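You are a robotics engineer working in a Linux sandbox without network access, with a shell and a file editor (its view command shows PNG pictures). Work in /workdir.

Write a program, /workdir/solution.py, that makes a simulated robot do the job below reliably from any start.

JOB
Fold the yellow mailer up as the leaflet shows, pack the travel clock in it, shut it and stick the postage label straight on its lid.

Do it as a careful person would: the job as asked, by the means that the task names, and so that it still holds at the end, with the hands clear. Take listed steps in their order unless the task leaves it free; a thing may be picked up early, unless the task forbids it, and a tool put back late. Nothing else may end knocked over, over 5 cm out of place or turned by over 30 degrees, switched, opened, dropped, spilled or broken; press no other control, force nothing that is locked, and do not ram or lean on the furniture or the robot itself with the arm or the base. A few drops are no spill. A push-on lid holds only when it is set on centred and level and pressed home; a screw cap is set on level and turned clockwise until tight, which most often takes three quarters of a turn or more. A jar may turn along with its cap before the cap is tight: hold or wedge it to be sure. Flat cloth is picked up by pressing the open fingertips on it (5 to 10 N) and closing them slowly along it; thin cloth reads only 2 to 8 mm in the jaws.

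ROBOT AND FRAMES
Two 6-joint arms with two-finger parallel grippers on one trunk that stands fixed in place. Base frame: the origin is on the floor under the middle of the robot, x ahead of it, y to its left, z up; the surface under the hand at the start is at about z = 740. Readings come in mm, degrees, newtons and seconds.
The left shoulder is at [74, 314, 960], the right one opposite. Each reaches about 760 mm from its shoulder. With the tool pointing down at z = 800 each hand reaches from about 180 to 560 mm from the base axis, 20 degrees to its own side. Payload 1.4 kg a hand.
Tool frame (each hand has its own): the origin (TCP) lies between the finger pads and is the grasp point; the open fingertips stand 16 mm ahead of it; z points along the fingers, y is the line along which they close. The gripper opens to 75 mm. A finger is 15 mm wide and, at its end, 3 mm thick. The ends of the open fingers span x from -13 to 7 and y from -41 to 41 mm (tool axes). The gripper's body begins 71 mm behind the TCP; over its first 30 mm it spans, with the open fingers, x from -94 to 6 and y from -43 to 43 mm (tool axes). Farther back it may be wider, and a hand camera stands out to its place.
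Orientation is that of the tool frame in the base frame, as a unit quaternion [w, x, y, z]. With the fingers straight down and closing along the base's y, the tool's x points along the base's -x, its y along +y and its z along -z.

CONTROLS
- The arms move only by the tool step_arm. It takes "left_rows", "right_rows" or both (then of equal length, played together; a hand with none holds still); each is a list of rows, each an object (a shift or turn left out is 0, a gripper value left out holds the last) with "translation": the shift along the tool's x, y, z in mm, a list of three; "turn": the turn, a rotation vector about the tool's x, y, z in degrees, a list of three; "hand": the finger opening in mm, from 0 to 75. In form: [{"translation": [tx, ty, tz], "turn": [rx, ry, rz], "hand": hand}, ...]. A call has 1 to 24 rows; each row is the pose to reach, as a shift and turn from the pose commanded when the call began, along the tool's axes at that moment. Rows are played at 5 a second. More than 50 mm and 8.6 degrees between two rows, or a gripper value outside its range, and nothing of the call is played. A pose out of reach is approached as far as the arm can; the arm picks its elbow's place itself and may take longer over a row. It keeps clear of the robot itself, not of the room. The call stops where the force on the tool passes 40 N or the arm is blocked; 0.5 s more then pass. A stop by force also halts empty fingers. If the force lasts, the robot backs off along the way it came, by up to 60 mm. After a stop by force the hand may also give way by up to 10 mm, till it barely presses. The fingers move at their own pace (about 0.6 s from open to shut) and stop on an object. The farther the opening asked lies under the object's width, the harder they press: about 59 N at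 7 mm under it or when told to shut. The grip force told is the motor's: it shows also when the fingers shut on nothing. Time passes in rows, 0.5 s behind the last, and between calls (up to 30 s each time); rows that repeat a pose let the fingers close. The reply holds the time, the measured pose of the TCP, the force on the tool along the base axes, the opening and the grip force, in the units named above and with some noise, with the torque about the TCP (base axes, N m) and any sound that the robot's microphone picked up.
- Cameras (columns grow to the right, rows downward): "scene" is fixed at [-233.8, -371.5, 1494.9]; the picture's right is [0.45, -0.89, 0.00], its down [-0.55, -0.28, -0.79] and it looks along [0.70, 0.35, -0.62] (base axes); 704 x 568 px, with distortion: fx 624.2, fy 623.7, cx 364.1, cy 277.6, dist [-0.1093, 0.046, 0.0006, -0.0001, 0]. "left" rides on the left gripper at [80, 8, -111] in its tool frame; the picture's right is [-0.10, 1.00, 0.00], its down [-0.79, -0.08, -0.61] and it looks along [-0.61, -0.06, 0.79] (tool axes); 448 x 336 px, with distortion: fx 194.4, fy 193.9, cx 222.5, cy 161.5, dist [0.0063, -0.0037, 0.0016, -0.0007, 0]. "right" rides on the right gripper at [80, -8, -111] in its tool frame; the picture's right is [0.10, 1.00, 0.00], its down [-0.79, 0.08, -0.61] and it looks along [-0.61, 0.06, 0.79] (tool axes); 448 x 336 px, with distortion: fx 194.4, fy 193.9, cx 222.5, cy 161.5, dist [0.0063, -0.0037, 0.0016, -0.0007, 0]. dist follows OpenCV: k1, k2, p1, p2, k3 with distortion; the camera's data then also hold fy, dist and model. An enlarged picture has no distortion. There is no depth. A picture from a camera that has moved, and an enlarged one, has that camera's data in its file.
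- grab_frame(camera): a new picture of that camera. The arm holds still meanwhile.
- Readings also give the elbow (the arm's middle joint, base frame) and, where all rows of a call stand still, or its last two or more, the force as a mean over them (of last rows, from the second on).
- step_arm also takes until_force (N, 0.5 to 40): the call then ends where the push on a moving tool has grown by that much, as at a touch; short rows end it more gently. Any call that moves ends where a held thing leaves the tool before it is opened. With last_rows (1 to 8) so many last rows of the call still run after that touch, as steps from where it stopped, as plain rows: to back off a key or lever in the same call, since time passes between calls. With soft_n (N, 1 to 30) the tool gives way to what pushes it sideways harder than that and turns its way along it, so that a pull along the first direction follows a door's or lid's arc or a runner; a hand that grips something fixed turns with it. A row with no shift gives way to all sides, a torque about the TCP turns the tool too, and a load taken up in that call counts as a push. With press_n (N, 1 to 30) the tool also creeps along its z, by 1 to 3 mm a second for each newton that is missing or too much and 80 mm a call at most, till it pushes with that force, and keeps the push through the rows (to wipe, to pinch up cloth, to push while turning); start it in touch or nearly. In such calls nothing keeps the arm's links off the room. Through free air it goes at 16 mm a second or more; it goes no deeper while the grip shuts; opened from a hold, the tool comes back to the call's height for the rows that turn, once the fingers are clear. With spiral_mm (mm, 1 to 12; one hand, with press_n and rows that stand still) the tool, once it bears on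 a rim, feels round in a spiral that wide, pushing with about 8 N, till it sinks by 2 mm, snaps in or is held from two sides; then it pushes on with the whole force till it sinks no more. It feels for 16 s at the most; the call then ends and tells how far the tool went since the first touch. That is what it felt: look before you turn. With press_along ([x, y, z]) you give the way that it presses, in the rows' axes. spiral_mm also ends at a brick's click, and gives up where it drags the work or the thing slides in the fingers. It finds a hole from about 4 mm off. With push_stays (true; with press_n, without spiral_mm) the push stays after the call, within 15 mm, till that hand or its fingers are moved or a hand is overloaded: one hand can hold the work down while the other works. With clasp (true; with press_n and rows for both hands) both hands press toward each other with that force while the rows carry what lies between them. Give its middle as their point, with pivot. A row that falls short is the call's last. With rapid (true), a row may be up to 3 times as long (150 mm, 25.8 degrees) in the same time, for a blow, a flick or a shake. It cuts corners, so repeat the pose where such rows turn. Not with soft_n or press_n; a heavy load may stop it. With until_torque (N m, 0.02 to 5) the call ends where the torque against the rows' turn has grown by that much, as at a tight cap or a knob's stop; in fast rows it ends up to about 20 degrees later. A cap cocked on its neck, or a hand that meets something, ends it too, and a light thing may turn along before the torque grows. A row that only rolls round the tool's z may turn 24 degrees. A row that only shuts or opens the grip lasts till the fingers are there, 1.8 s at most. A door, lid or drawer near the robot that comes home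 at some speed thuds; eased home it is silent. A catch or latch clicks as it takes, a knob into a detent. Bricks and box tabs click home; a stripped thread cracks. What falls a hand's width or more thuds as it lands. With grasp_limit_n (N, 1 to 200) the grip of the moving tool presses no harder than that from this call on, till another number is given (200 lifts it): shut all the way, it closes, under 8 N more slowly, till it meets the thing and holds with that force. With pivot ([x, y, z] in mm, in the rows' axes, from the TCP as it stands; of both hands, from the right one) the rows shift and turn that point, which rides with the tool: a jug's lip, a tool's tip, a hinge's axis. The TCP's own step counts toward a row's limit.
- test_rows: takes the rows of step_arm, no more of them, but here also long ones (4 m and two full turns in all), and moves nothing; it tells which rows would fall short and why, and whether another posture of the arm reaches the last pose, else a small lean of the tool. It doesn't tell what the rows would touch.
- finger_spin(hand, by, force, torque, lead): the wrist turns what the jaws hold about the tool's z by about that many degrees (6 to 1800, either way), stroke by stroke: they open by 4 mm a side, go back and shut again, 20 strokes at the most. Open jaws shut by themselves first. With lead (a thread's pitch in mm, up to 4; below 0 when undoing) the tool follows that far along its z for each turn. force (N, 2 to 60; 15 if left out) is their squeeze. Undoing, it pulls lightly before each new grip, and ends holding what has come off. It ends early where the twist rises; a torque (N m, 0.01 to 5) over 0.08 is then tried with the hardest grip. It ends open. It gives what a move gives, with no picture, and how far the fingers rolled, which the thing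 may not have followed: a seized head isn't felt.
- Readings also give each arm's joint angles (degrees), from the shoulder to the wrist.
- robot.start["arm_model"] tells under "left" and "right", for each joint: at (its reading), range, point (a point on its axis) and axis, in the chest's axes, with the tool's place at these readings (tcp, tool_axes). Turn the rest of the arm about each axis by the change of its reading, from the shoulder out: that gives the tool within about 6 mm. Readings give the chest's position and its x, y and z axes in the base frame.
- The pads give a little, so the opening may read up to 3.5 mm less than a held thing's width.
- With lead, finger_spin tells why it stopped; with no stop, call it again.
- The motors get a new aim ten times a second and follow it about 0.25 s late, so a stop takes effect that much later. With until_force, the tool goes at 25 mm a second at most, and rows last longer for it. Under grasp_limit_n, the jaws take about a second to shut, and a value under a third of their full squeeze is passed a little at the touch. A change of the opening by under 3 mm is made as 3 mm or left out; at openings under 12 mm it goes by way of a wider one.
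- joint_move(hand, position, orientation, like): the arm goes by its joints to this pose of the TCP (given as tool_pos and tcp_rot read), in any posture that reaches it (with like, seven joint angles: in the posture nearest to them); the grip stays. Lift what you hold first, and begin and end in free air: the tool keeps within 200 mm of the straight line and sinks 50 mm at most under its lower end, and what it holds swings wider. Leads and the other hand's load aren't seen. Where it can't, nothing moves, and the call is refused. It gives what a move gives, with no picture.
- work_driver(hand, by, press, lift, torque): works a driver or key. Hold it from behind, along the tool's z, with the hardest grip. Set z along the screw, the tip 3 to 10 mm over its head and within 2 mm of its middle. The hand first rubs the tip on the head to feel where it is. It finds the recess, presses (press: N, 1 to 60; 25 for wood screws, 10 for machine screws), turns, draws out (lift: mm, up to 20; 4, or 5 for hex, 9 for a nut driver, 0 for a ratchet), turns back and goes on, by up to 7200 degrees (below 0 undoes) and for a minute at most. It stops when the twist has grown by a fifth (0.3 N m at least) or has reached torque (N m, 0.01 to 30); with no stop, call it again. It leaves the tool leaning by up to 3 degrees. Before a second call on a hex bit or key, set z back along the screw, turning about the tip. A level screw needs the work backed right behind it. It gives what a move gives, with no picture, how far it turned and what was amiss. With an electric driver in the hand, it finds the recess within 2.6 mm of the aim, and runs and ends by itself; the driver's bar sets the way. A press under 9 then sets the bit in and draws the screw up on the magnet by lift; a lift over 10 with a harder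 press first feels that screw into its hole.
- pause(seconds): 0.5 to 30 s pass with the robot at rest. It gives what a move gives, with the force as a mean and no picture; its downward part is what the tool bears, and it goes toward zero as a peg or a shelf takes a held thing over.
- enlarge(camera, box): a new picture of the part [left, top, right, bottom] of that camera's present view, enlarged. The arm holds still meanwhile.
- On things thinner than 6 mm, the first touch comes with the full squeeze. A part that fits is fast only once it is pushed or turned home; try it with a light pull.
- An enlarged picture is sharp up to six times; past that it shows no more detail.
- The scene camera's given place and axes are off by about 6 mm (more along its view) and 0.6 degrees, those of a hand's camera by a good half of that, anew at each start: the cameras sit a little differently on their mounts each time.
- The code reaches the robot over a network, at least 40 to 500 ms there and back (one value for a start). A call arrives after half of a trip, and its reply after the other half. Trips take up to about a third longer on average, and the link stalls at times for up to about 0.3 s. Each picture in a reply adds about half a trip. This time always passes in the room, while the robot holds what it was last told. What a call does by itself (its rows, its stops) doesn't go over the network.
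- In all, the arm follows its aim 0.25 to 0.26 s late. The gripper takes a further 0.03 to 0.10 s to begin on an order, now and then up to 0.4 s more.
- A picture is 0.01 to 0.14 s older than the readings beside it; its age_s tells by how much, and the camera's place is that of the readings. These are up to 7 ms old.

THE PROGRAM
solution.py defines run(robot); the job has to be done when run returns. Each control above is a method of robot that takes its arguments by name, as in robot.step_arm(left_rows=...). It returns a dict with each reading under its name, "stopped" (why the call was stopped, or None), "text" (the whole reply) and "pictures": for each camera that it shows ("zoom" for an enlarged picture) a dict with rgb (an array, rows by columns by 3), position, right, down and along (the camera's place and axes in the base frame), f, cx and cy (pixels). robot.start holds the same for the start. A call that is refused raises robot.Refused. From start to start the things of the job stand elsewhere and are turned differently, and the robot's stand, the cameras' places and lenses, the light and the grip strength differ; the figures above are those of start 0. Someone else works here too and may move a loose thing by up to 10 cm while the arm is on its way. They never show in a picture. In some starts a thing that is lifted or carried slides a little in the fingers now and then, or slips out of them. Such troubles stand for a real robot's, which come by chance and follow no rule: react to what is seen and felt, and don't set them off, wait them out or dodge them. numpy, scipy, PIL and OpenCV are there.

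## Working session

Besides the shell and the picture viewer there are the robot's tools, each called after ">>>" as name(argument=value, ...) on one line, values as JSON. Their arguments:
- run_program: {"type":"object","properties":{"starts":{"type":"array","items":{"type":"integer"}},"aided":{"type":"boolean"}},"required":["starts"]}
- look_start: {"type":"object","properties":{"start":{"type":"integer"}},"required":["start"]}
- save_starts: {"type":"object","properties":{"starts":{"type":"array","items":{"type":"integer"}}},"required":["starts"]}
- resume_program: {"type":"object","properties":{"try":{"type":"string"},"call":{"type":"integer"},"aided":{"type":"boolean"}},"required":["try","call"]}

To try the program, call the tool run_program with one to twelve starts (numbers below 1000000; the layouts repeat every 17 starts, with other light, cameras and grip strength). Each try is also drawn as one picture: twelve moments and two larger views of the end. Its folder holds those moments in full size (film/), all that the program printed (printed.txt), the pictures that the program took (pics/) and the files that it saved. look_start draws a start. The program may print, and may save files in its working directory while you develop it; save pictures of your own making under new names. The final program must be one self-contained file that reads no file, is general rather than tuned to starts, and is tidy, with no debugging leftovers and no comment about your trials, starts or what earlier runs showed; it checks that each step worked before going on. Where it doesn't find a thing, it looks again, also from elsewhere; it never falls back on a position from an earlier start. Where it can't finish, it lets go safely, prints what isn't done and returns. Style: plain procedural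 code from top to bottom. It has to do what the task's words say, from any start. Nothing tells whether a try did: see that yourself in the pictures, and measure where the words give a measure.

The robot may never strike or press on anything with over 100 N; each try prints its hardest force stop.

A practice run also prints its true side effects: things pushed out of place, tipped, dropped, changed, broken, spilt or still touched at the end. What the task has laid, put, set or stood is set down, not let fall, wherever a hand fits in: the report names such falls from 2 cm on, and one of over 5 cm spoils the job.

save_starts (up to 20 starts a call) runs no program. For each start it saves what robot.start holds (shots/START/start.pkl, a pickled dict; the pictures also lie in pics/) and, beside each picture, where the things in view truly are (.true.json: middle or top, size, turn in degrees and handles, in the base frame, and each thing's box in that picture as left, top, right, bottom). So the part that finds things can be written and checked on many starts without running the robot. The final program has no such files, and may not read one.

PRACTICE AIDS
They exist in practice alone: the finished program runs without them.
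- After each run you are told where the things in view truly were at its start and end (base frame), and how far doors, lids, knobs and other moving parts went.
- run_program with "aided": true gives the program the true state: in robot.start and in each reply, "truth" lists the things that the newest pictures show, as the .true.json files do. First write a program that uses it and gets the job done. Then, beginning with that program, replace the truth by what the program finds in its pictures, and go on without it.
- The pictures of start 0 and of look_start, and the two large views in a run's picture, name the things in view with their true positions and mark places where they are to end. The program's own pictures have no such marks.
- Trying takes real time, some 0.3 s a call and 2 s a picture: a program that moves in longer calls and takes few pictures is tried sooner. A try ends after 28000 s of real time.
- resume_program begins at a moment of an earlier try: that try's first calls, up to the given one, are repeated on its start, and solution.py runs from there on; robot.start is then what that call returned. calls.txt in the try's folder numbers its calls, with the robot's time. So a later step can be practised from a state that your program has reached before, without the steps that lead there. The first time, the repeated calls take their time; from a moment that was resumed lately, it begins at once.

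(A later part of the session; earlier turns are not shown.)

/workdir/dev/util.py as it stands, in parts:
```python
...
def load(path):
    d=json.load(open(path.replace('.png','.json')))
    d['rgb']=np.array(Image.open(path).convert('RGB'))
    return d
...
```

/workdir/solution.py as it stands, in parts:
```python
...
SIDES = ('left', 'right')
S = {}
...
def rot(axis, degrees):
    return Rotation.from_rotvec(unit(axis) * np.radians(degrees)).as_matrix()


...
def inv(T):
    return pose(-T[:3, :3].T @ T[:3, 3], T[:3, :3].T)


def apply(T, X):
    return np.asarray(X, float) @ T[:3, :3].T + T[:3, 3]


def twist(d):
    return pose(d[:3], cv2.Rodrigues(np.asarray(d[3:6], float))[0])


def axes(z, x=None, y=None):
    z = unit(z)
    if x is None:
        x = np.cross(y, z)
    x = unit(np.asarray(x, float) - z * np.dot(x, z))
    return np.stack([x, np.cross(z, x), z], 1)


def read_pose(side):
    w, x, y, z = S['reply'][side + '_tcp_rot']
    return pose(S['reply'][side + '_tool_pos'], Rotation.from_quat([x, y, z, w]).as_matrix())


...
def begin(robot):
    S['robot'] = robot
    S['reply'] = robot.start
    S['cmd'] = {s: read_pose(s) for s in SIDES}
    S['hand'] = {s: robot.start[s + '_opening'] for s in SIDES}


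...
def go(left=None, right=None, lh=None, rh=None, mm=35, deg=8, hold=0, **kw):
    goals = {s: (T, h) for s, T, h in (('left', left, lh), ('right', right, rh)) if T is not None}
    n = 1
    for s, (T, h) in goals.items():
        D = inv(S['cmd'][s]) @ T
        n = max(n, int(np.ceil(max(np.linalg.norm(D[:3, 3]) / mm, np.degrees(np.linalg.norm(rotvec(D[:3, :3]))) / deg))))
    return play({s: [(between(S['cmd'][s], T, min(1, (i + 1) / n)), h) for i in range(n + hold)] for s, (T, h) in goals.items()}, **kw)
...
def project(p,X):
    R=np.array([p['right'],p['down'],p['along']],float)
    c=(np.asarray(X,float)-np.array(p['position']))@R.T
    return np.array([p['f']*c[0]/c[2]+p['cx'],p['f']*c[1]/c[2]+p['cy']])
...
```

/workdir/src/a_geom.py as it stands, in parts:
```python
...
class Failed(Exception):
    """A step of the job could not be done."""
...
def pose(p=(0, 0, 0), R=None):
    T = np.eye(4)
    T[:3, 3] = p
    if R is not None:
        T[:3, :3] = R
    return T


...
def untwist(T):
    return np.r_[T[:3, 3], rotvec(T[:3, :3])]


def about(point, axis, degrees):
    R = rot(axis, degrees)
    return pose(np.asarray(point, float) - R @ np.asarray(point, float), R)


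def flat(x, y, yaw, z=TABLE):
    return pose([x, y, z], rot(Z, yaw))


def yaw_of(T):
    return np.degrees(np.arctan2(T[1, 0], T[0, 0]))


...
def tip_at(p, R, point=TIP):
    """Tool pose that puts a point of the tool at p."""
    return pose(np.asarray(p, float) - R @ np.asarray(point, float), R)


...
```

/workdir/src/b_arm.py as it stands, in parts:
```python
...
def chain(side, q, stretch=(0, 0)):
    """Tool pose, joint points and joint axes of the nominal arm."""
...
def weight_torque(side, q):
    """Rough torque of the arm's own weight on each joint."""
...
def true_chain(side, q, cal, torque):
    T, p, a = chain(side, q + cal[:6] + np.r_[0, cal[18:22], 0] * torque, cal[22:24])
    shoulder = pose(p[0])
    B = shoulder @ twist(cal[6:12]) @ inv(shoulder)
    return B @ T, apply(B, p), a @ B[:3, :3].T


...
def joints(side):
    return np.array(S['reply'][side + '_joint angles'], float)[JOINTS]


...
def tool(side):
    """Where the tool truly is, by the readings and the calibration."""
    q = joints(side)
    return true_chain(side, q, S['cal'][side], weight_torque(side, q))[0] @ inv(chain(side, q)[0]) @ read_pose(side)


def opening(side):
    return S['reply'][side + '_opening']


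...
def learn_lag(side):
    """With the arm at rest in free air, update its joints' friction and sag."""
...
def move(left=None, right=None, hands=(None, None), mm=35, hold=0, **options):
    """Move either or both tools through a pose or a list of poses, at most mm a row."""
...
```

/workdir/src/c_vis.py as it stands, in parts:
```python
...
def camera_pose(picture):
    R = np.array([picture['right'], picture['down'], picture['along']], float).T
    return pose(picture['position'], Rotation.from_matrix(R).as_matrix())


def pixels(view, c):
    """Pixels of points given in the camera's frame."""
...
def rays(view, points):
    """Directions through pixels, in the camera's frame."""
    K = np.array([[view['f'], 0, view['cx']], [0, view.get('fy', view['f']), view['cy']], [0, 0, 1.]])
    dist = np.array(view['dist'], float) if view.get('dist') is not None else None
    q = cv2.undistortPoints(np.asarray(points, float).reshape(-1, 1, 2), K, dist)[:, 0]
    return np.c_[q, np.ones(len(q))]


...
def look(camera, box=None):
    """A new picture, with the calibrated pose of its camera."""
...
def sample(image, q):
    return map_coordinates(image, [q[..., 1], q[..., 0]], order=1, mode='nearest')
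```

```bash
cd /workdir/src; cat > d_blank.py <<'EOF'
# ---------------------------------------------------------------- the mailer

# The mailer's frame: origin under the middle of its floor, x to the right, y toward the lid.
CARD = 3.0


def mirrored(half):
    return half + [(-x, y) for x, y in half[::-1]]


def make_panels():
    """name: (parent, point on the crease, axis that folds it up, outline), all on the flat blank."""
    panels = {
        'floor': (None, None, None, mirrored([(88.2, -51.5), (88.2, 51.5)])),
        'front': ('floor', (0, -51.5), -X, mirrored([(3, -89.2), (8, -92.2), (11.1, -99.6), (86.3, -99.6), (86.3, -51.5)])),
        'back': ('floor', (0, 51.5), X, mirrored([(86.3, 51.5), (86.3, 100.7)])),
        'lid': ('back', (0, 99.6), X, mirrored([(78.2, 99.6), (78.2, 200.5)])),
        'tuck': ('lid', (0, 199), X, mirrored([(72.8, 199), (72.8, 220.6), (71.2, 228.4), (66, 235.9), (59.9, 240), (50.8, 241.9)]))}
    sides = {
        'outer': ('floor', 88.2, [(88.2, -51.5), (95.3, -53), (137.8, -53), (137.8, 53), (95.3, 53), (88.2, 51.5)]),
        'top': ('outer', 136.2, [(136.2, -48.8), (143.1, -48.8), (143.1, 48.8), (136.2, 48.8)]),
        'inner': ('top', 143.1, [(143.1, -48.8), (150, -48.6), (190.4, -45.7), (190.4, -10.1), (193.3, -8), (193.3, 8),
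                                 (190.4, 10.1), (190.4, 45.7), (150, 48.6), (143.1, 48.8)]),
        'front ear': ('front', 84.9, [(84.9, -97.6), (108.2, -96.2), (133.1, -81.8), (133.1, -59), (129.3, -55.2), (84.9, -55.2)]),
        'back ear': ('back', 84.9, [(84.9, 55.2), (129.3, 55.2), (133.1, 59), (133.1, 81.8), (108.2, 96.2), (84.9, 97.6)]),
        'wing': ('lid', 76.6, [(76.6, 103), (83.8, 103.9), (89.4, 106.7), (97.5, 113.6), (104.1, 122), (110.3, 131.9),
                               (116.8, 145), (116.8, 179.4), (76.6, 194.2)])}
    for side in SIDES:
        s = SIGN[side]
        for name, (parent, x, outline) in sides.items():
            parent = parent if parent in panels else side + ' ' + parent
            panels[side + ' ' + name] = (parent, (s * x, 0), -s * Y, [(s * x, y) for x, y in outline][::s])
    return panels


PANELS = make_panels()


def panel_poses(angles):
    """For each panel, the pose that takes it from the flat blank to its place at these crease angles."""
    poses = {}
    for name, (parent, point, axis, _) in PANELS.items():
        poses[name] = poses[parent] @ about([*point, CARD / 2], axis, angles.get(name, 0)) if parent else np.eye(4)
    return poses


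def on_blank(x, y):
    return any(cv2.pointPolygonTest(np.float32(p[3]), (float(x), float(y)), False) >= 0 for p in PANELS.values())


def edge_points(outline, step):
    """Points along an outline, each with its outward normal."""
    outline = np.array(outline, float)
    points = []
    for a, b in zip(outline, np.roll(outline, -1, 0)):
        length = np.linalg.norm(b - a)
        count = int(length / step + .3) if length > 7 else 0
        points += [[*(a + (b - a) * (k + .5) / count), (b - a)[1] / length, (a - b)[0] / length] for k in range(count)]
    return points


def blank_rim():
    rim = np.array([e for p in PANELS.values() for e in edge_points(p[3], 5)
                    if not any(on_blank(e[0] + d * e[2], e[1] + d * e[3]) for d in (2, 5))])
    return np.c_[rim[:, :2], np.full(len(rim), CARD)], np.c_[rim[:, 2:], np.zeros(len(rim))]


RIM, RIM_OUT = blank_rim()


def yellow_mask(view):
    hsv = cv2.cvtColor(cv2.GaussianBlur(view['rgb'], (0, 0), .8), cv2.COLOR_RGB2HSV)
    return (hsv[..., 0] > 14) & (hsv[..., 0] < 34) & (hsv[..., 1] > 130) & (hsv[..., 2] > 60)


def search_blank(views):
    """Rough pose of the flat blank: the best overlap of its shape with the yellow in the pictures."""
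    cell = 4
    x, y = np.meshgrid(np.arange(0, 900, cell), np.arange(-600, 700, cell))
    ground = np.dstack([x, y, np.full(x.shape, TABLE + CARD)])
    votes = np.zeros(x.shape, np.float32)
    for view in views:
        vote = np.where(yellow_mask(view), 1., -1. * (view['rgb'].min(2) > 100)).astype(np.float32)
        q = project(view, ground).astype(np.float32)
        votes += cv2.remap(vote, q[..., 0], q[..., 1], cv2.INTER_LINEAR)
    best = (0, None)
    for yaw in range(0, 360, 3):
        shape = np.zeros((131, 131), np.float32)
        for panel in PANELS.values():
            cv2.fillPoly(shape, [np.int32(np.array(panel[3]) @ rot(Z, yaw)[:2, :2].T / cell + 65.5)], 1)
        _, score, _, (col, row) = cv2.minMaxLoc(cv2.filter2D(votes, -1, shape / shape.sum(), borderType=cv2.BORDER_CONSTANT))
        if score > best[0]:
            best = (score, flat(x[row, col], y[row, col], yaw))
    return best[1] if best[0] > .4 else None


def strongest(profile, steps):
    """Place and height of each profile's peak."""
    k, i = np.clip(profile.argmax(1), 1, profile.shape[1] - 2), np.arange(len(profile))
    bend = np.minimum(profile[i, k - 1] - 2 * profile[i, k] + profile[i, k + 1], -1e-6)
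    return steps[k] + (steps[1] - steps[0]) * np.clip(.5 * (profile[i, k - 1] - profile[i, k + 1]) / bend, -1, 1), profile[i, k]


def fit_blank(view, M, reaches=(25, 15, 8, 4, 3)):
    """Fit the flat blank's rim in one picture. Gives its pose in the camera's frame and that pose's weights."""
    rgb = view['rgb'].astype(np.float32)
    tint = cv2.GaussianBlur(rgb[..., :2].mean(2) - rgb[..., 2], (0, 0), .6)
    mask = yellow_mask(view)
    if mask.sum() < 1000:
        return None
    level, light, size = np.median(tint[mask]), rgb.max(2), np.array(tint.shape[::-1])
    C = inv(view['pose']) @ M
    for reach in reaches:
        q = pixels(view, apply(C, RIM))
        along = pixels(view, apply(C, RIM + np.cross(Z, RIM_OUT))) - q
        normal = along[:, ::-1] * [-1, 1] / (np.linalg.norm(along, axis=1)[:, None] + 1e-9)
        steps = np.arange(-reach - 3, reach + 3.1, .5)
        line = q[:, None] + steps[:, None] * normal[:, None]
        t, b = sample(tint, line), sample(light, line)
        shift, height = strongest((t[:, 4:-8] - t[:, 8:-4]) * (b[:, 12:] > .6 * b[:, :-12]), steps[6:-6])
        edge = q + shift[:, None] * normal
        ok = (height > .25 * level) & (apply(C, RIM)[:, 2] > 20) & (edge > 3).all(1) & (edge < size - 4).all(1)
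        if ok.sum() < 25:
            return None

        def misses(d):
            return np.r_[((pixels(view, apply(C @ twist(d), RIM[ok])) - edge[ok]) * normal[ok]).sum(1), .02 * d]
        fit = least_squares(misses, np.zeros(6), loss='cauchy', f_scale=max(.4, reach / 6))
        C = C @ twist(fit.x)
    if (np.abs(fit.fun[:-6]) < .5).sum() < max(25, .65 * ok.sum()):
        return None
    return C, np.linalg.inv(fit.jac.T @ fit.jac) * .5 ** 2


EOF
cat > e_cal.py <<'EOF'
# ---------------------------------------------------------------- calibration

def finger_corners(gap):
    """The corners of the two fingertips that stand out in the hand camera's picture."""
    return np.array([[5.8, -gap / 2 - 1.3, 16], [5.8, gap / 2 + 1.3, 16]])


def sight_fingertips(side):
    """Rays from the hand's camera to its two fingertips, or None against a dark background."""
    corners = apply(inv(S['mount'][side]), finger_corners(opening(side)))
    col, row = pixels(S['robot'].start['pictures'][side], corners).mean(0)
    view = look(side, [col - 76, row - 57, col + 76, row + 57])
    zoom = view['f'] / S['robot'].start['pictures'][side]['f']
    found = []
    for q in pixels(view, corners):
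        left, top = np.maximum(q - zoom * np.array([20, 18]), 0).astype(int)
        patch = view['rgb'][top:top + int(42 * zoom), left:left + int(40 * zoom)].max(2)
        patch = cv2.resize(cv2.GaussianBlur(patch, (0, 0), .7), None, fx=3, fy=3, interpolation=cv2.INTER_CUBIC)
        dark, bright = np.percentile(patch, [5, 70])
        labels = cv2.connectedComponents(np.uint8(patch < (dark + bright) / 2))[1]
        if bright - dark < 40 or not labels[-1].any():
            return None
        rows, cols = np.nonzero(labels == np.bincount(labels[-1][labels[-1] > 0]).argmax())
        if rows.min() == 0:
            return None
        found.append([left + (cols[rows < rows.min() + 3 * zoom].mean() + .5) / 3 - .5, top + rows.min() / 3 - .5])
    seen = rays(view, found)[:, :2]
    expected = corners[:, :2] / corners[:, 2:]
    gap = np.abs(np.diff(seen - expected, axis=0)[0])
    return (seen, opening(side)) if gap[0] < .06 and gap[1] < .015 else None


def fit_calibration(sights, tips):
    """Fit both arms' errors, their cameras' mounts and the blank's place to all sightings."""
    count, M0 = len(CAL_SPREAD), S['M']

    def arm_misses(side, x, M):
        cal = x * CAL_SPREAD
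        mount = twist(cal[12:18]) @ S['mount'][side]
        misses = [x]
        for q, torque, fine, C, weight in sights[side]:
            misses.append(weight @ untwist(inv(true_chain(side, q, cal, torque)[0] @ fine @ mount @ C) @ M))
        for seen, gap in tips[side]:
            c = apply(inv(mount), finger_corners(gap))
            misses.append((c[:, :2] / c[:, 2:] - seen).ravel() / .0012)
        return np.concatenate(misses)

    def misses(x):
        M = M0 @ flat(*x[-3:], z=0)
        return np.r_[arm_misses('left', x[:count], M), arm_misses('right', x[count:-3], M), x[-3:] / 30]
    first = np.r_[S['cal']['left'] / CAL_SPREAD, S['cal']['right'] / CAL_SPREAD, 0, 0, 0]
    fit = least_squares(misses, first, loss='soft_l1', f_scale=2.5, max_nfev=15)
    S['M'] = M0 @ flat(*fit.x[-3:], z=0)
    for side, x in zip(SIDES, (fit.x[:count], fit.x[count:-3])):
        before = tool(side)
        S['cal'][side] = x * CAL_SPREAD
        S['aim'][side] = tool(side) @ inv(before) @ S['aim'][side]
    note('cal', round(fit.cost), len(fit.fun), S['M'][:3, 3], yaw_of(S['M']), S['cal'])


def hand_axes(side, heading, lean=0, roll=0):
    """Fingers down, leaning toward a heading (degrees inward from straight ahead), the camera behind them."""
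    R = rot(Z, SIGN[side] * heading) @ rot(Y, -lean) @ axes(-Z, x=-X)
    return R @ rot(Z, -SIGN[side] * roll)


def lookout(side, heading=40):
    return tip_at([290, -SIGN[side] * 210 + 30, 945], hand_axes(side, heading, -5))


def find_blank():
    for heading in (40, 10, 70):
        move(lookout('left', heading), lookout('right', heading), hands=(75, 75))
        for side in SIDES:
            learn_lag(side)
        views = [look(side) for side in SIDES]
        rough = search_blank(views)
        for view in views:
            fit = fit_blank(view, rough) if rough is not None else None
            if fit:
                T = view['pose'] @ fit[0]
                S['M'] = flat(T[0, 3], T[1, 3], yaw_of(T))
                return
    raise Failed('the flat mailer was not found')


def calibrate():
    """Look at the flat blank from several postures with each hand."""
    sights, tips = {side: [] for side in SIDES}, {side: [] for side in SIDES}
    centre = apply(S['M'], [0, 30, 0])
    centre[0] = np.clip(centre[0], 320, 430)
    postures = [(0, 40, 110, 20, 0, 0), (30, 60, 50, 90, 0, 0), (40, 30, 70, 90, 25, 50), (0, 60, 50, 90, 45, -70),
                (-50, 50, 60, 20, 35, 20), (-30, -30, 60, 45, 15, -60), (30, -20, 80, 90, 20, 0), (-20, 100, 70, 60, -10, 0)]
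    for side in SIDES:
        for ahead, aside, up, heading, lean, roll in postures:
            go(side, tip_at(centre + [ahead, -SIGN[side] * aside, up], hand_axes(side, heading, lean, roll)), hold=1)
            learn_lag(side)
            fit = fit_blank(look(side), S['M'])
            if fit:
                q = joints(side)
                slack = np.diag([.4, .4, .3, .08, .08, .08]) ** 2
                sights[side].append((q, weight_torque(side, q), inv(chain(side, q)[0]) @ read_pose(side), fit[0],
                                     np.linalg.cholesky(np.linalg.inv(fit[1] + slack)).T))
            if len(tips[side]) < 2:
                tips[side] += filter(None, [sight_fingertips(side)])
        note(side, len(sights[side]), tips[side], S['lag'][side])
        if len(sights[side]) < 4 or not tips[side]:
            raise Failed('the %s hand could not be calibrated' % side)
        go(side, lookout(side))
    fit_calibration(sights, tips)


EOF
cat > ../dev/devtools.py <<'EOF'
import pickle, os, sys, time
np.set_printoptions(suppress=True, precision=2, linewidth=200)
DEV = {'calls': 0, 'truth': {}, 'out': None}
SHORT = {'front wall': 'F', 'back wall': 'B', 'lid': 'L', 'tuck flap': 'T'}
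for _s in ('left', 'right'):
    for _n, _k in (('outer wall', 'o'), ('wall top', 't'), ('inner wall', 'i'), ('front ear', 'fe'), ('back ear', 'be'), ('lid wing', 'w')):
        SHORT[_s + ' ' + _n] = _s[0] + _k


def note(*a):
    if DEV['out'] is None:
        DEV['out'] = open('notes.txt', 'a')
    print(*a, file=DEV['out'], flush=True)


class Spy:
    def __init__(self, robot):
        self.robot = robot; self.start = robot.start; self.Refused = robot.Refused
        self.take(robot.start)

    def take(self, r):
        DEV['truth'] = {t['name']: t for t in r.get('truth', [])}

    def __getattr__(self, name):
        def call(**kw):
            r = getattr(self.robot, name)(**kw)
            DEV['calls'] += 1
            self.take(r)
            return r
        return call


def truth_text():
    T = DEV['truth']
    if 'yellow mailer' not in T:
        return ''
    m = T['yellow mailer']
    return 'M %g %g %g y%g t%g | ' % (*m['centre'], m['yaw'], m['tilt']) + ' '.join('%s=%d' % (k, round(T['yellow mailer ' + n]['now'])) for n, k in SHORT.items() if 'yellow mailer ' + n in T)


def truth_M():
    m = DEV['truth']['yellow mailer']
    return flat(m['centre'][0], m['centre'][1], m['yaw'])


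def heard():
    r = S['reply']
    known = ('time', 'left', 'right', 'chest')
    extra = [l for l in r['text'].split('\n') if not l.startswith(known)]
    if 'M' in S:
        Mi = inv(S['M'])
        o = '#%d t%.0f ' % (DEV['calls'], r['time'])
        for side in SIDES:
            p = apply(Mi @ tool(side), TIP)
            if np.linalg.norm(p[2]) < 170:
                o += '%s(%.1f %.1f %.1f) e(%.1f %.1f %.1f) f(%.0f %.0f %.0f) o%.1f ' % (side[0].upper(), *p, *(p - apply(Mi @ S['aim'][side], TIP)), *(Mi[:3, :3] @ r[side + '_force']), opening(side))
        note(o, truth_text(), *extra)


def keep(view):
    d = {k: v for k, v in view.items()}
    d['rgb'] = cv2.imencode('.png', view['rgb'])[1]
    d['truth'] = DEV['truth']; d['M'] = S.get('M'); d['angles'] = dict(S.get('angles', {}))
    os.makedirs('views', exist_ok=True)
    pickle.dump(d, open('views/%04d_%s.pkl' % (DEV['calls'], view['name']), 'wb'))


def shot(centre=(0, 0, 30), size=170, hands=()):
    v = dict(S['scene0']); v['pose'] = camera_pose(v)
    c = apply(S['M'], centre); q = project(v, c); w = size * v['f'] / np.linalg.norm(c - v['pose'][:3, 3])
    look('scene', [max(0, q[0] - w), max(0, q[1] - .8 * w), min(704, q[0] + w), min(568, q[1] + .8 * w)])
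    for h in hands:
        look(h)


def checkpoint(name):
    pickle.dump(({k: v for k, v in S.items() if k != 'robot'}, DEV['calls'], S['robot'].start), open('cp_%s.pkl' % name, 'wb'))
    note('CHECKPOINT', name, 'call', DEV['calls'])


def dev_begin(robot, restore=None):
    spy = Spy(robot)
    if restore:
        state, DEV['calls'], spy.start = pickle.load(open('/workdir/runs/%s/cp_%s.pkl' % restore, 'rb'))
        S.update(state); S['robot'] = spy
    else:
        begin(spy)
        S['scene0'] = robot.start['pictures']['scene']


EOF
cat > ../dev/x.py <<'EOF'
def run(robot):
    dev_begin(robot)
    find_blank()
    note(S['M'][:3,3], yaw_of(S['M']))
    t=time.time()
    calibrate()
    note('time',time.time()-t)
    shot()
    move(lookout('left'),lookout('right'))
    checkpoint('cal')
EOF
cat > ../mk <<'EOF'
#!/bin/bash
cd /workdir; cat src/[a-y]_*.py dev/devtools.py dev/${1:-x}.py > solution.py; python3 -c "import solution"; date
EOF
chmod +x ../mk; ../mk
```

```text
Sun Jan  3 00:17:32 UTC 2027
```

>>> run_program(starts=[9,8,16], aided=true)

```text
start 9: the program ran to its end; ended at 65 s after 43 calls; force stops 0; side effects: none; picture: runs/005_start9/film.png
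truly, at the start (base frame, mm): yellow mailer middle [428.0, -49.0, 741.0], turned -89.0 degrees; travel clock middle [496.0, 345.0, 752.0], turned 95.0 degrees; yellow mailer inside top [432.0, -49.0, 743.0], turned -89.0 degrees; postage label middle [583.0, -326.0, 815.0], turned -109.0 degrees; letter box lock of flat 8 middle [292.0, -610.0, 990.0], turned to 0.0 degrees (shut 0.0, open 90.0); letter box door of flat 8 middle [392.0, -596.0, 1007.0], turned to 0.0 degrees (shut 0.0, open 88.0); letter flap of flat 8 middle [392.0, -596.0, 1040.0], turned to -0.0 degrees (shut 0.0, open 80.0); yellow mailer left front ear middle [351.0, 56.0, 741.0], turned to -0.0 degrees (shut 90.0, open 0.0); yellow mailer left inner wall middle [424.0, 117.0, 741.0], turned to 0.0 degrees (shut 90.0, open 0.0); yellow mailer left wall top middle [425.0, 91.0, 741.0], turned to -0.0 degrees (shut 90.0, open 0.0); yellow mailer left outer wall middle [425.0, 64.0, 741.0], turned to -0.0 degrees (shut 90.0, open 0.0); yellow mailer front wall middle [353.0, -51.0, 741.0], turned to 0.0 degrees (shut 90.0, open 0.0); yellow mailer left back ear middle [499.0, 60.0, 741.0], turned to 0.0 degrees (shut 90.0, open 0.0); yellow mailer back wall middle [503.0, -47.0, 741.0], turned to -0.0 degrees (shut 90.0, open 0.0); yellow mailer left lid wing middle [576.0, 49.0, 741.0], turned to 0.0 degrees (shut 90.0, open 0.0); yellow mailer right front ear middle [356.0, -158.0, 741.0], turned to -0.0 degrees (shut 90.0, open 0.0)
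truly, at the end (base frame, mm): yellow mailer middle [428.0, -49.0, 741.0], turned -89.0 degrees; travel clock middle [496.0, 345.0, 752.0], turned 95.0 degrees; yellow mailer inside top [432.0, -49.0, 743.0], turned -89.0 degrees; postage label middle [583.0, -326.0, 815.0], turned -109.0 degrees; yellow mailer right front ear middle [356.0, -158.0, 741.0], turned to -0.0 degrees (shut 90.0, open 0.0); yellow mailer right outer wall middle [430.0, -161.0, 741.0], turned to -0.0 degrees (shut 90.0, open 0.0); yellow mailer front wall middle [353.0, -51.0, 741.0], turned to 0.0 degrees (shut 90.0, open 0.0); yellow mailer right wall top middle [431.0, -189.0, 741.0], turned to 0.0 degrees (shut 90.0, open 0.0); yellow mailer right inner wall middle [431.0, -215.0, 741.0], turned to 0.0 degrees (shut 90.0, open 0.0); yellow mailer left inner wall middle [424.0, 117.0, 741.0], turned to 0.0 degrees (shut 90.0, open 0.0); yellow mailer left front ear middle [351.0, 56.0, 741.0], turned to -0.0 degrees (shut 90.0, open 0.0); yellow mailer left wall top middle [425.0, 91.0, 741.0], turned to -0.0 degrees (shut 90.0, open 0.0); yellow mailer right back ear middle [504.0, -154.0, 741.0], turned to 0.0 degrees (shut 90.0, open 0.0); yellow mailer left outer wall middle [425.0, 64.0, 741.0], turned to -0.0 degrees (shut 90.0, open 0.0); yellow mailer back wall middle [503.0, -47.0, 741.0], turned to -0.0 degrees (shut 90.0, open 0.0); yellow mailer left back ear middle [499.0, 60.0, 741.0], turned to 0.0 degrees (shut 90.0, open 0.0)
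truly, parts that move: letter box lock of flat 8 turns from 0 (shut) to 90 (open) degrees: 0 at the start, 0 to 0 on the way, 0 at the end; letter box door of flat 8 turns from 0 (shut) to 88 (open) degrees: 0 at the start, 0 to 0 on the way, 0 at the end; letter flap of flat 8 turns from 0 (shut) to 80 (open) degrees: -0 at the start, -0 to -0 on the way, -0 at the end; yellow mailer left front ear turns from 90 (shut) to 0 (open) degrees: -0 at the start, -0 to -0 on the way, -0 at the end; yellow mailer left inner wall turns from 90 (shut) to 0 (open) degrees: 0 at the start, 0 to 0 on the way, 0 at the end; yellow mailer left wall top turns from 90 (shut) to 0 (open) degrees: -0 at the start, -0 to -0 on the way, -0 at the end; yellow mailer left outer wall turns from 90 (shut) to 0 (open) degrees: -0 at the start, -0 to -0 on the way, -0 at the end; yellow mailer front wall turns from 90 (shut) to 0 (open) degrees: 0 at the start, 0 to 0 on the way, 0 at the end

start 8: the program ran to its end; ended at 57 s after 43 calls; force stops 0; side effects: none; picture: runs/005_start8/film.png
truly, at the start (base frame, mm): yellow mailer middle [394.0, 2.0, 741.0], turned -104.0 degrees; travel clock middle [454.0, 381.0, 752.0], turned -168.0 degrees; yellow mailer inside top [398.0, 1.0, 743.0], turned -104.0 degrees; postage label middle [493.0, -245.0, 815.0], turned -107.0 degrees; yellow mailer right inner wall middle [353.0, -159.0, 741.0], turned to 0.0 degrees (shut 90.0, open 0.0); yellow mailer right wall top middle [360.0, -134.0, 741.0], turned to 0.0 degrees (shut 90.0, open 0.0); yellow mailer right front ear middle [296.0, -84.0, 741.0], turned to -0.0 degrees (shut 90.0, open 0.0); yellow mailer right outer wall middle [367.0, -107.0, 741.0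], turned to -0.0 degrees (shut 90.0, open 0.0); yellow mailer right back ear middle [440.0, -120.0, 741.0], turned to 0.0 degrees (shut 90.0, open 0.0); yellow mailer front wall middle [321.0, 20.0, 741.0], turned to 0.0 degrees (shut 90.0, open 0.0); yellow mailer back wall middle [467.0, -17.0, 741.0], turned to -0.0 degrees (shut 90.0, open 0.0); yellow mailer right lid wing middle [517.0, -126.0, 741.0], turned to 0.0 degrees (shut 90.0, open 0.0); label feeder middle [532.0, -257.0, 777.0], turned -107.0 degrees; yellow mailer lid middle [539.0, -35.0, 741.0], turned to -0.0 degrees (shut 90.0, open 0.0); yellow mailer left front ear middle [348.0, 124.0, 741.0], turned to -0.0 degrees (shut 90.0, open 0.0); yellow mailer left outer wall middle [422.0, 111.0, 741.0], turned to -0.0 degrees (shut 90.0, open 0.0)
truly, at the end (base frame, mm): yellow mailer middle [394.0, 2.0, 741.0], turned -104.0 degrees; travel clock middle [454.0, 381.0, 752.0], turned -168.0 degrees; yellow mailer inside top [398.0, 1.0, 743.0], turned -104.0 degrees; postage label middle [493.0, -245.0, 815.0], turned -107.0 degrees; yellow mailer right inner wall middle [353.0, -159.0, 741.0], turned to 0.0 degrees (shut 90.0, open 0.0); yellow mailer right wall top middle [360.0, -134.0, 741.0], turned to 0.0 degrees (shut 90.0, open 0.0); yellow mailer right front ear middle [296.0, -84.0, 741.0], turned to -0.0 degrees (shut 90.0, open 0.0); yellow mailer right outer wall middle [367.0, -107.0, 741.0], turned to -0.0 degrees (shut 90.0, open 0.0); yellow mailer left front ear middle [348.0, 124.0, 741.0], turned to -0.0 degrees (shut 90.0, open 0.0); yellow mailer right back ear middle [440.0, -120.0, 741.0], turned to 0.0 degrees (shut 90.0, open 0.0); yellow mailer left inner wall middle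 [435.0, 163.0, 741.0], turned to 0.0 degrees (shut 90.0, open 0.0); yellow mailer left wall top middle [428.0, 138.0, 741.0], turned to -0.0 degrees (shut 90.0, open 0.0); yellow mailer left outer wall middle [422.0, 111.0, 741.0], turned to -0.0 degrees (shut 90.0, open 0.0); yellow mailer front wall middle [321.0, 20.0, 741.0], turned to 0.0 degrees (shut 90.0, open 0.0); yellow mailer right lid wing middle [517.0, -126.0, 741.0], turned to 0.0 degrees (shut 90.0, open 0.0); label feeder middle [532.0, -257.0, 777.0], turned -107.0 degrees
truly, parts that move: yellow mailer right inner wall turns from 90 (shut) to 0 (open) degrees: 0 at the start, 0 to 0 on the way, 0 at the end; yellow mailer right wall top turns from 90 (shut) to 0 (open) degrees: 0 at the start, 0 to 0 on the way, 0 at the end; yellow mailer right front ear turns from 90 (shut) to 0 (open) degrees: -0 at the start, -0 to -0 on the way, -0 at the end; yellow mailer right outer wall turns from 90 (shut) to 0 (open) degrees: -0 at the start, -0 to -0 on the way, -0 at the end; yellow mailer right back ear turns from 90 (shut) to 0 (open) degrees: 0 at the start, 0 to 0 on the way, 0 at the end; yellow mailer front wall turns from 90 (shut) to 0 (open) degrees: 0 at the start, 0 to 0 on the way, 0 at the end; yellow mailer back wall turns from 90 (shut) to 0 (open) degrees: -0 at the start, -0 to -0 on the way, -0 at the end; yellow mailer right lid wing turns from 90 (shut) to 0 (open) degrees: 0 at the start, 0 to 0 on the way, 0 at the end

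start 16: the program ran to its end; ended at 60 s after 43 calls; force stops 0; side effects: none; picture: runs/005_start16/film.png
truly, at the start (base frame, mm): yellow mailer middle [342.0, 1.0, 741.0], turned -77.0 degrees; travel clock middle [382.0, 288.0, 752.0], turned -53.0 degrees; yellow mailer inside top [346.0, 2.0, 743.0], turned -77.0 degrees; postage label middle [431.0, -357.0, 815.0], turned -65.0 degrees; yellow mailer right front ear middle [295.0, -120.0, 741.0], turned to -0.0 degrees (shut 90.0, open 0.0); yellow mailer right outer wall middle [368.0, -108.0, 741.0], turned to -0.0 degrees (shut 90.0, open 0.0); yellow mailer right wall top middle [374.0, -135.0, 741.0], turned to 0.0 degrees (shut 90.0, open 0.0); yellow mailer right inner wall middle [380.0, -161.0, 741.0], turned to 0.0 degrees (shut 90.0, open 0.0); yellow mailer front wall middle [269.0, -16.0, 741.0], turned to 0.0 degrees (shut 90.0, open 0.0); yellow mailer right back ear middle [439.0, -86.0, 741.0], turned to 0.0 degrees (shut 90.0, open 0.0); yellow mailer back wall middle [416.0, 19.0, 741.0], turned to -0.0 degrees (shut 90.0, open 0.0); yellow mailer right lid wing middle [510.0, -55.0, 741.0], turned to 0.0 degrees (shut 90.0, open 0.0); yellow mailer left front ear middle [245.0, 88.0, 741.0], turned to -0.0 degrees (shut 90.0, open 0.0); yellow mailer left outer wall middle [316.0, 111.0, 741.0], turned to -0.0 degrees (shut 90.0, open 0.0); yellow mailer lid middle [488.0, 36.0, 741.0], turned to -0.0 degrees (shut 90.0, open 0.0); label feeder middle [469.0, -340.0, 777.0], turned -65.0 degrees
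truly, at the end (base frame, mm): yellow mailer middle [342.0, 1.0, 741.0], turned -77.0 degrees; travel clock middle [382.0, 288.0, 752.0], turned -53.0 degrees; yellow mailer inside top [346.0, 2.0, 743.0], turned -77.0 degrees; postage label middle [431.0, -357.0, 815.0], turned -65.0 degrees; yellow mailer right front ear middle [295.0, -120.0, 741.0], turned to -0.0 degrees (shut 90.0, open 0.0); yellow mailer left inner wall middle [304.0, 163.0, 741.0], turned to 0.0 degrees (shut 90.0, open 0.0); yellow mailer right inner wall middle [380.0, -161.0, 741.0], turned to 0.0 degrees (shut 90.0, open 0.0); yellow mailer right wall top middle [374.0, -135.0, 741.0], turned to 0.0 degrees (shut 90.0, open 0.0); yellow mailer left wall top middle [310.0, 137.0, 741.0], turned to -0.0 degrees (shut 90.0, open 0.0); yellow mailer right outer wall middle [368.0, -108.0, 741.0], turned to -0.0 degrees (shut 90.0, open 0.0); yellow mailer left outer wall middle [316.0, 111.0, 741.0], turned to -0.0 degrees (shut 90.0, open 0.0); yellow mailer left back ear middle [390.0, 123.0, 741.0], turned to 0.0 degrees (shut 90.0, open 0.0); yellow mailer left front ear middle [245.0, 88.0, 741.0], turned to -0.0 degrees (shut 90.0, open 0.0); yellow mailer front wall middle [269.0, -16.0, 741.0], turned to 0.0 degrees (shut 90.0, open 0.0); yellow mailer right back ear middle [439.0, -86.0, 741.0], turned to 0.0 degrees (shut 90.0, open 0.0); yellow mailer left lid wing middle [467.0, 128.0, 741.0], turned to 0.0 degrees (shut 90.0, open 0.0)
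truly, parts that move: yellow mailer right front ear turns from 90 (shut) to 0 (open) degrees: -0 at the start, -0 to -0 on the way, -0 at the end; yellow mailer right outer wall turns from 90 (shut) to 0 (open) degrees: -0 at the start, -0 to -0 on the way, -0 at the end; yellow mailer right wall top turns from 90 (shut) to 0 (open) degrees: 0 at the start, 0 to 0 on the way, 0 at the end; yellow mailer right inner wall turns from 90 (shut) to 0 (open) degrees: 0 at the start, 0 to 0 on the way, 0 at the end; yellow mailer front wall turns from 90 (shut) to 0 (open) degrees: 0 at the start, 0 to 0 on the way, 0 at the end; yellow mailer right back ear turns from 90 (shut) to 0 (open) degrees: 0 at the start, 0 to 0 on the way, 0 at the end; yellow mailer back wall turns from 90 (shut) to 0 (open) degrees: -0 at the start, -0 to -0 on the way, -0 at the end; yellow mailer right lid wing turns from 90 (shut) to 0 (open) degrees: 0 at the start, 0 to 0 on the way, 0 at the end
```

```bash
cd /workdir; ls runs; cat runs/*_start16/notes.txt | cut -c1-210; grep -A3 -h "^cal\|^time\|short" runs/*_start[89]/notes.txt | grep -v "^#"; tail -2 runs/*_start16/calls.txt
```

```text
002_start0
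003_start4
004_start4
005_start16
005_start8
005_start9
[361.02   4.1  740.  ] -76.21481715124486
#4 t5 L(-41.2 39.9 108.3) e(-2.3 0.4 -1.7) f(-2 -2 -1) o74.9  M 342 1 741 y-77 t0 | F=0 B=0 L=0 T=0 lo=0 lt=0 li=0 lfe=0 lbe=0 lw=0 rbe=0 rw=0
#7 t9 L(-50.8 74.0 46.1) e(0.3 0.6 -3.9) f(2 1 -0) o74.9  M 342 1 741 y-77 t0 | F=0 B=0 L=0 T=0 lo=0 lt=0 li=0 lfe=0 lbe=0 lw=0 rbe=0 rw=0
#10 t12 L(-20.3 77.3 70.2) e(-0.7 1.3 0.2) f(1 0 -0) o74.9  M 342 1 741 y-77 t0 | F=0 B=0 L=0 T=0 lo=0 lt=0 li=0 lbe=0 lw=0 ro=0 rbe=0 rw=0
#12 t16 L(-59.0 45.5 50.8) e(-0.7 1.2 0.8) f(-0 0 0) o74.9  M 342 1 741 y-77 t0 | F=0 B=0 L=0 T=0 lo=0 lt=0 li=0 lfe=0 lbe=0 lw=0 rbe=0 rw=0
#14 t19 L(-62.1 -4.3 60.5) e(-1.6 2.4 0.5) f(1 1 -1) o74.9  M 342 1 741 y-77 t0 | F=0 B=0 L=0 lo=0 lt=0 li=0 lfe=0 lbe=0 lw=0 ro=0 rfe=0 rbe=0
#16 t22 L(21.0 -5.5 59.8) e(-0.9 0.8 -0.2) f(-0 -1 0) o74.9  M 342 1 741 y-77 t0 | F=0 B=0 L=0 lo=0 lt=0 lfe=0 lbe=0 ro=0 rt=0 rfe=0 rbe=0 rw=0
#18 t26 L(26.1 55.1 79.8) e(-0.4 0.7 -0.2) f(-1 -1 0) o74.9  M 342 1 741 y-77 t0 | F=0 B=0 L=0 T=0 lo=0 lt=0 lbe=0 lw=0 ro=0 rt=0 rbe=0 rw=0
#20 t28 L(-102.4 33.6 70.1) e(-0.5 -0.8 0.1) f(1 1 0) o74.9  M 342 1 741 y-77 t0 | F=0 B=0 L=0 T=0 lo=0 lt=0 li=0 lfe=0 lbe=0 lw=0 rfe=0 rbe=0
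left 8 [(array([[-0.23, -0.11],
       [ 0.29, -0.15]]), 74.9), (array([[-0.23, -0.11],
       [ 0.29, -0.15]]), 74.9)] [[ 0.18  0.37  0.28  0.15  0.21  0.33]
 [-0.   -0.   -0.01 -0.03 -0.27  0.  ]
 [ 0.07  0.   -0.    0.07 -0.02  0.02]]
#22 t30  M 342 1 741 y-77 t0 | F=0 lo=0 lt=0 li=0 lfe=0 lbe=0 ro=0 rt=0 ri=0 rfe=0 rbe=0
#23 t32 R(38.9 20.3 113.1) e(0.0 -0.2 3.1) f(1 -3 -0) o74.9  M 342 1 741 y-77 t0 | F=0 B=0 L=0 lo=0 lbe=0 lw=0 ro=0 rt=0 ri=0 rfe=0 rbe=0 rw=0
#26 t35 R(64.3 44.7 49.6) e(-1.1 -0.1 -0.4) f(-0 0 0) o74.9  M 342 1 741 y-77 t0 | F=0 B=0 L=0 T=0 lo=0 lbe=0 lw=0 ro=0 rt=0 ri=0 rbe=0 rw=0
#29 t38 R(38.0 60.9 70.6) e(-0.7 -0.8 0.6) f(0 -1 0) o74.9  M 342 1 741 y-77 t0 | F=0 B=0 L=0 T=0 lbe=0 lw=0 ro=0 rt=0 ri=0 rfe=0 rbe=0 rw=0
#31 t43 R(58.7 16.0 50.0) e(0.4 0.3 -0.0) f(0 0 -1) o74.9  M 342 1 741 y-77 t0 | F=0 B=0 L=0 T=0 lo=0 lbe=0 ro=0 rt=0 ri=0 rfe=0 rbe=0 rw=0
#33 t45 R(37.3 -30.9 60.9) e(0.7 -0.4 0.9) f(-0 1 0) o74.9  M 342 1 741 y-77 t0 | F=0 B=0 L=0 lo=0 lt=0 lfe=0 lbe=0 ro=0 rt=0 ri=0 rbe=0 rw=0
#35 t48 R(-36.6 8.7 61.2) e(-0.4 0.7 1.2) f(1 -1 -0) o74.9  M 342 1 741 y-77 t0 | F=0 B=0 L=0 lo=0 lt=0 li=0 lfe=0 lbe=0 lw=0 ro=0 rfe=0 rbe=0
#37 t52 R(-12.1 65.0 81.3) e(0.1 1.1 1.3) f(1 -1 -0) o74.9  M 342 1 741 y-77 t0 | F=0 B=0 L=0 T=0 lo=0 lt=0 lbe=0 lw=0 ro=0 rt=0 rbe=0 rw=0
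#39 t54 R(93.2 -15.2 69.1) e(0.8 -2.0 -0.9) f(0 -1 1) o74.9  M 342 1 741 y-77 t0 | F=0 B=0 L=0 lo=0 lt=0 li=0 lfe=0 lbe=0 ro=0 ri=0 rbe=0 rw=0
right 8 [(array([[-0.26, -0.15],
       [ 0.28, -0.11]]), 74.9), (array([[-0.26, -0.15],
       [ 0.28, -0.11]]), 74.9)] [[ 0.21  0.41  0.3   0.23  0.34  0.2 ]
 [ 0.   -0.02  0.02 -0.15  0.01 -0.  ]
 [ 0.01  0.06 -0.03 -0.06  0.02 -0.12]]
#41 t56  M 342 1 741 y-77 t0 | F=0 lo=0 lt=0 li=0 lfe=0 lbe=0 lw=0 ro=0 rt=0 ri=0 rfe=0 rbe=0
cal 118 163 [331.62   4.33 740.  ] -76.01758312582679 {'left': array([-1.18, -0.02,  0.92,  3.02, -2.12, -1.55,  2.73,  2.08,  0.09,  0.49, -0.66,  0.17,  2.32, -4.45, -1.6 ,  0.33, -0.6 ,  0.06,  0.01, -0.03, 
time 55.055359840393066
#43 t60  M 342 1 741 y-77 t0 | F=0 lo=0 lt=0 li=0 lfe=0 lbe=0 lw=0 ro=0 rt=0 ri=0 rfe=0 rbe=0
CHECKPOINT cal call 43
cal 111 163 [386.63  -7.4  740.  ] -104.73056237448408 {'left': array([ 0.43, -0.67,  1.06,  1.11,  0.16,  2.77,  5.2 , -3.21,  1.2 ,  0.21, -0.52, -0.07, -0.17, -2.42,  5.39,  0.08, -0.5 , -0.11,  0.05,  0.02,  0.65, -0.  ,  0.03,  0.74]), 'right': array([-0.09, -0.74,  0.91,  0.23,  1.52,  2.76, -6.49, -8.2 ,  0.54, -0.1 , -0.33, -0.01, -4.8 , -1.36,  4.05, -0.37, -0.11, -0.1 ,  0.03, -0.01,  0.46,  0.01,  0.  ,  0.45])}
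time 51.472421169281006
CHECKPOINT cal call 43
--
short left 3 [39. 69. 23. 85. 90. 19.]
short left 3 [39. 69. 23. 85. 90. 19.]
short left 3 [39. 70. 21. 85. 90. 12.]
short left 3 [39. 72. 20. 85. 90.  5.]
short left 3 [39. 73. 19. 85. 90. -2.]
short left 3 [40. 74. 18. 85. 90. -8.]
--
cal 234 145 [418.8  -51.55 740.  ] -87.80590869817246 {'left': array([-0.5 , -0.29, -1.79,  7.01,  0.24,  0.95,  7.32, -0.22, -4.25,  0.67, -0.55,  0.08, -2.42,  0.35,  5.24,  0.05,  0.23,  0.23,  0.14, -0.08,  1.27, -0.7 , -1.28, -0.08]), 'right': array([ 0.85, -1.53,  1.02, -2.3 ,  0.36,  1.83, -9.75, -9.66,  1.97,  0.19, -0.24,  0.13, -7.95,  4.73,  7.13, -0.41, -0.09, -0.11,  0.08,  0.06,  0.49,  0.88, -0.14,  0.07])}
time 57.326427936553955
CHECKPOINT cal call 43
42 59.5 s enlarge
43 60.5 s step_arm
```

```bash
cd /workdir/dev; cat > off.py <<'EOF'
import glob,pickle,types,os,sys,time
for _f in sorted(glob.glob('/workdir/src/[a-y]_*.py')): exec(compile(open(_f).read(),_f,'exec'))
from PIL import Image
np.set_printoptions(suppress=True,precision=2,linewidth=200)
note=print
def keep(v): pass
def heard(): pass
def save(a,name='m'): Image.fromarray(np.ascontiguousarray(a)).save('/workdir/pics/'+name+'.png')
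def start(s):
    st=pickle.load(open('/workdir/shots/%d/start.pkl'%(s%17),'rb')); begin(types.SimpleNamespace(start=st)); return st
def loadview(f):
    v=pickle.load(open(f,'rb')); v['rgb']=cv2.imdecode(v['rgb'],1); v['n']=int(os.path.basename(f)[:4]); return v
def rundir(r):
    if r in ('-',None): return sorted(glob.glob('/workdir/runs/*'))[-1]
    a=str(r).split('_'); return sorted(glob.glob('/workdir/runs/%03d_*%s'%(int(a[0]),'start'+a[1] if len(a)>1 else '')) or glob.glob('/workdir/runs/%03d_*start%s_*'%(int(a[0]),a[1])))[0]
def views(r,pat='*'): return [loadview(f) for f in sorted(glob.glob(rundir(r)+'/views/'+pat+'.pkl'))]
def montage(ims,cols=3,w=448,h=350):
    ims=[cv2.resize(i,(w,h),interpolation=cv2.INTER_AREA if i.shape[1]>w else cv2.INTER_CUBIC) for i in ims]
    while len(ims)%cols: ims.append(ims[0]*0)
    return np.vstack([np.hstack(ims[i:i+cols]) for i in range(0,len(ims),cols)])
EOF
cat > m.py <<'EOF'
from off import *
D=[]
for s,M in ((9,flat(428,-49,-89)),(8,flat(394,2,-104)),(16,flat(342,1,-77)),(4,flat(437,10,-120))):
    start(s)
    for side in SIDES:
        if s==4:
            V=[]
            for d in pickle.load(open('../runs/004_start4/log.pkl','rb'))[1:]:
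                if d['side']==side: V.append(dict(d['hand'],pose=camera_pose(d['hand']),tools={side:(d['read'],0,np.array(d['reply'][side+'_joint angles'])[JOINTS])}))
        else: V=[v for v in views('5_%d'%s,'*'+side) if v.get('dist') is not None]
        o=[]
        for v in V:
            f=fit_blank(v,M)
            if f:
                T,_,q=v['tools'][side]; o.append((q,weight_torque(side,q),inv(chain(side,q)[0])@T,f[0],f[1]))
        D.append((s,side,M,o,dict(S['model']),S['mount'][side])); print(s,side,len(V),len(o),np.sqrt(np.diag(o[2][4])))
pickle.dump(D,open('caldata.pkl','wb'))
EOF
python3 m.py; cat > m2.py <<'EOF'
from off import *
start(4); D=pickle.load(open('caldata.pkl','rb'))
e=1e-4
G={'off':[2,2,2,3,3,3],'bt':[15]*3,'br':[1]*3,'mount':[3,3,3,.3,.3,.3],'sag':[.1,.15,1,1],'str':[2,2],'tool':[15]*3,'gain':[2]*6}
for use in ['off mount','off mount bt','off mount tool','off mount bt sag','off mount tool sag','off mount bt tool sag','off mount bt br tool sag','off mount bt tool sag str','off mount bt tool sag gain']:
  pr=np.concatenate([np.array(v)*(1 if k in use.split() else e) for k,v in G.items()]); act=pr>.01; cs=[];xs=[]
  for s,side,M,o,S['model'],mt in D:
    def res(y):
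        x=np.zeros(len(pr)); x[act]=y[:-3]*pr[act]; MM=M@flat(*(y[-3:]*.3),z=0); r=[y]
        for q,tq,fine,C,cov in o:
            T=true_chain(side,q+x[27:33]*(q-[30,40,80,50,90,0])/57,x,tq)[0]@fine@pose(x[24:27])@twist(x[12:18])@mt@C
            r.append(np.linalg.cholesky(np.linalg.inv(cov+np.diag([.4,.4,.3,.08,.08,.08])**2)).T@untwist(inv(T)@MM))
        return np.concatenate(r)
    f=least_squares(res,np.zeros(act.sum()+3),max_nfev=6); cs.append(f.cost); xs.append(f.x[:-3]*pr[act])
  print(use,np.round(cs))
  if use in('off mount bt tool sag',): print(np.round(xs,1))
EOF
python3 m2.py
```

```text
9 left 9 5 [0.22 0.15 0.19 0.07 0.07 0.08]
9 right 9 9 [0.09 0.11 0.12 0.05 0.05 0.04]
8 left 9 9 [0.13 0.12 0.1  0.05 0.06 0.04]
8 right 9 9 [0.09 0.1  0.12 0.05 0.06 0.03]
16 left 9 9 [0.1  0.1  0.14 0.05 0.07 0.03]
16 right 9 9 [0.09 0.11 0.1  0.06 0.06 0.03]
4 left 13 13 [0.14 0.06 0.11 0.07 0.07 0.03]
4 right 13 13 [0.13 0.14 0.12 0.06 0.06 0.05]
off mount [8402.  139.  349.  147.  448.  153.  345.  134.]
off mount bt [7197.   76.  262.  130.  237.  137.  128.   97.]
off mount tool [8398.  135.  349.  146.  446.  152.  345.  133.]
off mount bt sag [4676.   48.  111.   46.  119.   59.  114.   77.]
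off mount tool sag [4796.   50.  140.   50.  226.   61.  234.   91.]
off mount bt tool sag [4622.   42.  109.   45.  117.   59.  113.   76.]
[[  3.3 -10.5  -3.7   7.2   1.4   4.2  32.4  36.2 -28.3   0.   -0.    0.9  -0.3  -0.4  -0.    0.6  -0.    7.3   0.2   0.8  -0.2  23.3]
 [ -0.2  -1.9   1.1  -2.2   0.4   1.7  -5.3   1.2   1.4  -0.3   0.2   0.2  -0.4  -0.2   0.    0.1   0.    0.4   0.6  -6.6   4.8   5.8]
 [ -0.5  -1.5   0.9   1.5   0.6   2.5   7.3  -0.2  -0.2   0.   -0.1   0.2   0.1  -0.6  -0.    0.1  -0.1   1.2  -0.3   1.   -2.2   5.1]
 [  0.3  -2.    1.1   0.6   1.7   2.3   4.1  -0.3  -3.4  -0.2  -0.    0.1  -0.4  -0.1   0.    0.1  -0.1   0.8  -0.4  -4.   -1.1   2.7]
 [ -0.8  -1.6   1.    3.6  -1.5  -2.1  16.9   0.4  -4.2   0.1  -0.2  -0.1   0.4  -0.7   0.    0.1  -0.2   1.1  -0.1   3.   -4.7  -2.2]
 [ -0.5  -1.8   1.2   0.3   0.5   2.5   2.4   0.7  -0.4  -0.   -0.   -0.    0.    0.1   0.    0.1  -0.1   0.9   0.1  -0.6  -1.1  -0.1]
 [  0.2   0.5  -0.1   1.6  -0.1  -3.5  11.3   1.4   2.9   0.1  -0.1  -0.1   0.4  -0.1   0.1  -0.    0.1   0.3  -0.1   1.5  -1.7  -2.9]
 [ -0.7   0.1  -0.2   0.6  -0.7  -2.4   2.1   1.4   1.5  -0.1  -0.   -0.1  -0.1  -0.1  -0.    0.    0.1   0.3  -0.3  -2.2  -1.   -1.3]]
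off mount bt br tool sag [4130.   41.   74.   38.   60.   56.   69.   49.]
off mount bt tool sag str [3875.   41.   96.   43.  107.   51.  100.   76.]
off mount bt tool sag gain [2795.   30.   95.   40.   97.   47.   79.   57.]
```

```bash
cd /workdir/dev; cat > m.py <<'EOF'
from off import *
import off
src=open('../src/d_blank.py').read(); src=src[src.index('def fit_blank'):].replace("return C, np.linalg.inv(fit.jac.T @ fit.jac) * .5 ** 2","return C,RIM[ok],RIM_OUT[ok],edge[ok],normal[ok]")
exec(src)
for s,M in ((9,flat(428,-49,-89)),(8,flat(394,2,-104)),(16,flat(342,1,-77))):
    start(s)
    for side in SIDES:
        V=[v for v in views('5_%d'%s,'*'+side) if v.get('dist') is not None]
        F=[f for f in [fit_blank(v,M,(40,30,25,15,8,4,3,3)) for v in V] if f]
        def res(x,w):
            v=dict(V[0]); v['f']+=x[0]; v['fy']+=x[1]; v['cx']+=x[2]; v['cy']+=x[3]; v['dist']=np.array(v['dist'])+[x[4]*.01,0,0,0,0]
            return np.concatenate([((pixels(v,apply(C@twist(x[7+6*i:13+6*i]),P+x[5]*O))-e)*n).sum(1)+x[6] for i,(C,P,O,e,n) in enumerate(F)]+[w*x[:7]])
        a=least_squares(res,np.zeros(7+6*len(F)),args=(1000,),loss='soft_l1',f_scale=.15,max_nfev=20)
        b=least_squares(res,np.zeros(7+6*len(F)),args=(.001,),loss='soft_l1',f_scale=.15,max_nfev=20)
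        print(s,side,[len(f[1]) for f in F],round(a.cost,1),round(b.cost,1),b.x[:7])
EOF
python3 m.py
```

```text
9 left [150, 96, 119, 191, 137, 102, 105] 17.5 16.8 [-0.61 -0.87  0.4   0.07 -0.06  0.06 -0.07]
9 right [141, 148, 148, 96, 137, 194, 141, 102, 95] 24.2 22.6 [-0.25 -1.   -0.84  0.05 -0.01  0.07 -0.07]
8 left [164, 166, 146, 132, 134, 195, 140, 125, 110] 24.1 21.1 [-0.14 -1.51 -0.24  2.07  0.05  0.14 -0.25]
8 right [135, 170, 148, 144, 135, 178, 120, 123, 112] 18.7 16.7 [ 1.23 -0.9  -0.84  3.09  0.08  0.31 -0.29]
16 left [187, 158, 143, 160, 151, 179, 98, 132, 132] 18.4 17.8 [ 0.78 -0.13 -0.03  0.92 -0.02  0.29 -0.26]
16 right [192, 143, 147, 147, 130, 157, 114, 136, 117] 19.0 16.1 [ 0.37 -0.57 -0.96  1.07 -0.1   0.24 -0.39]
```

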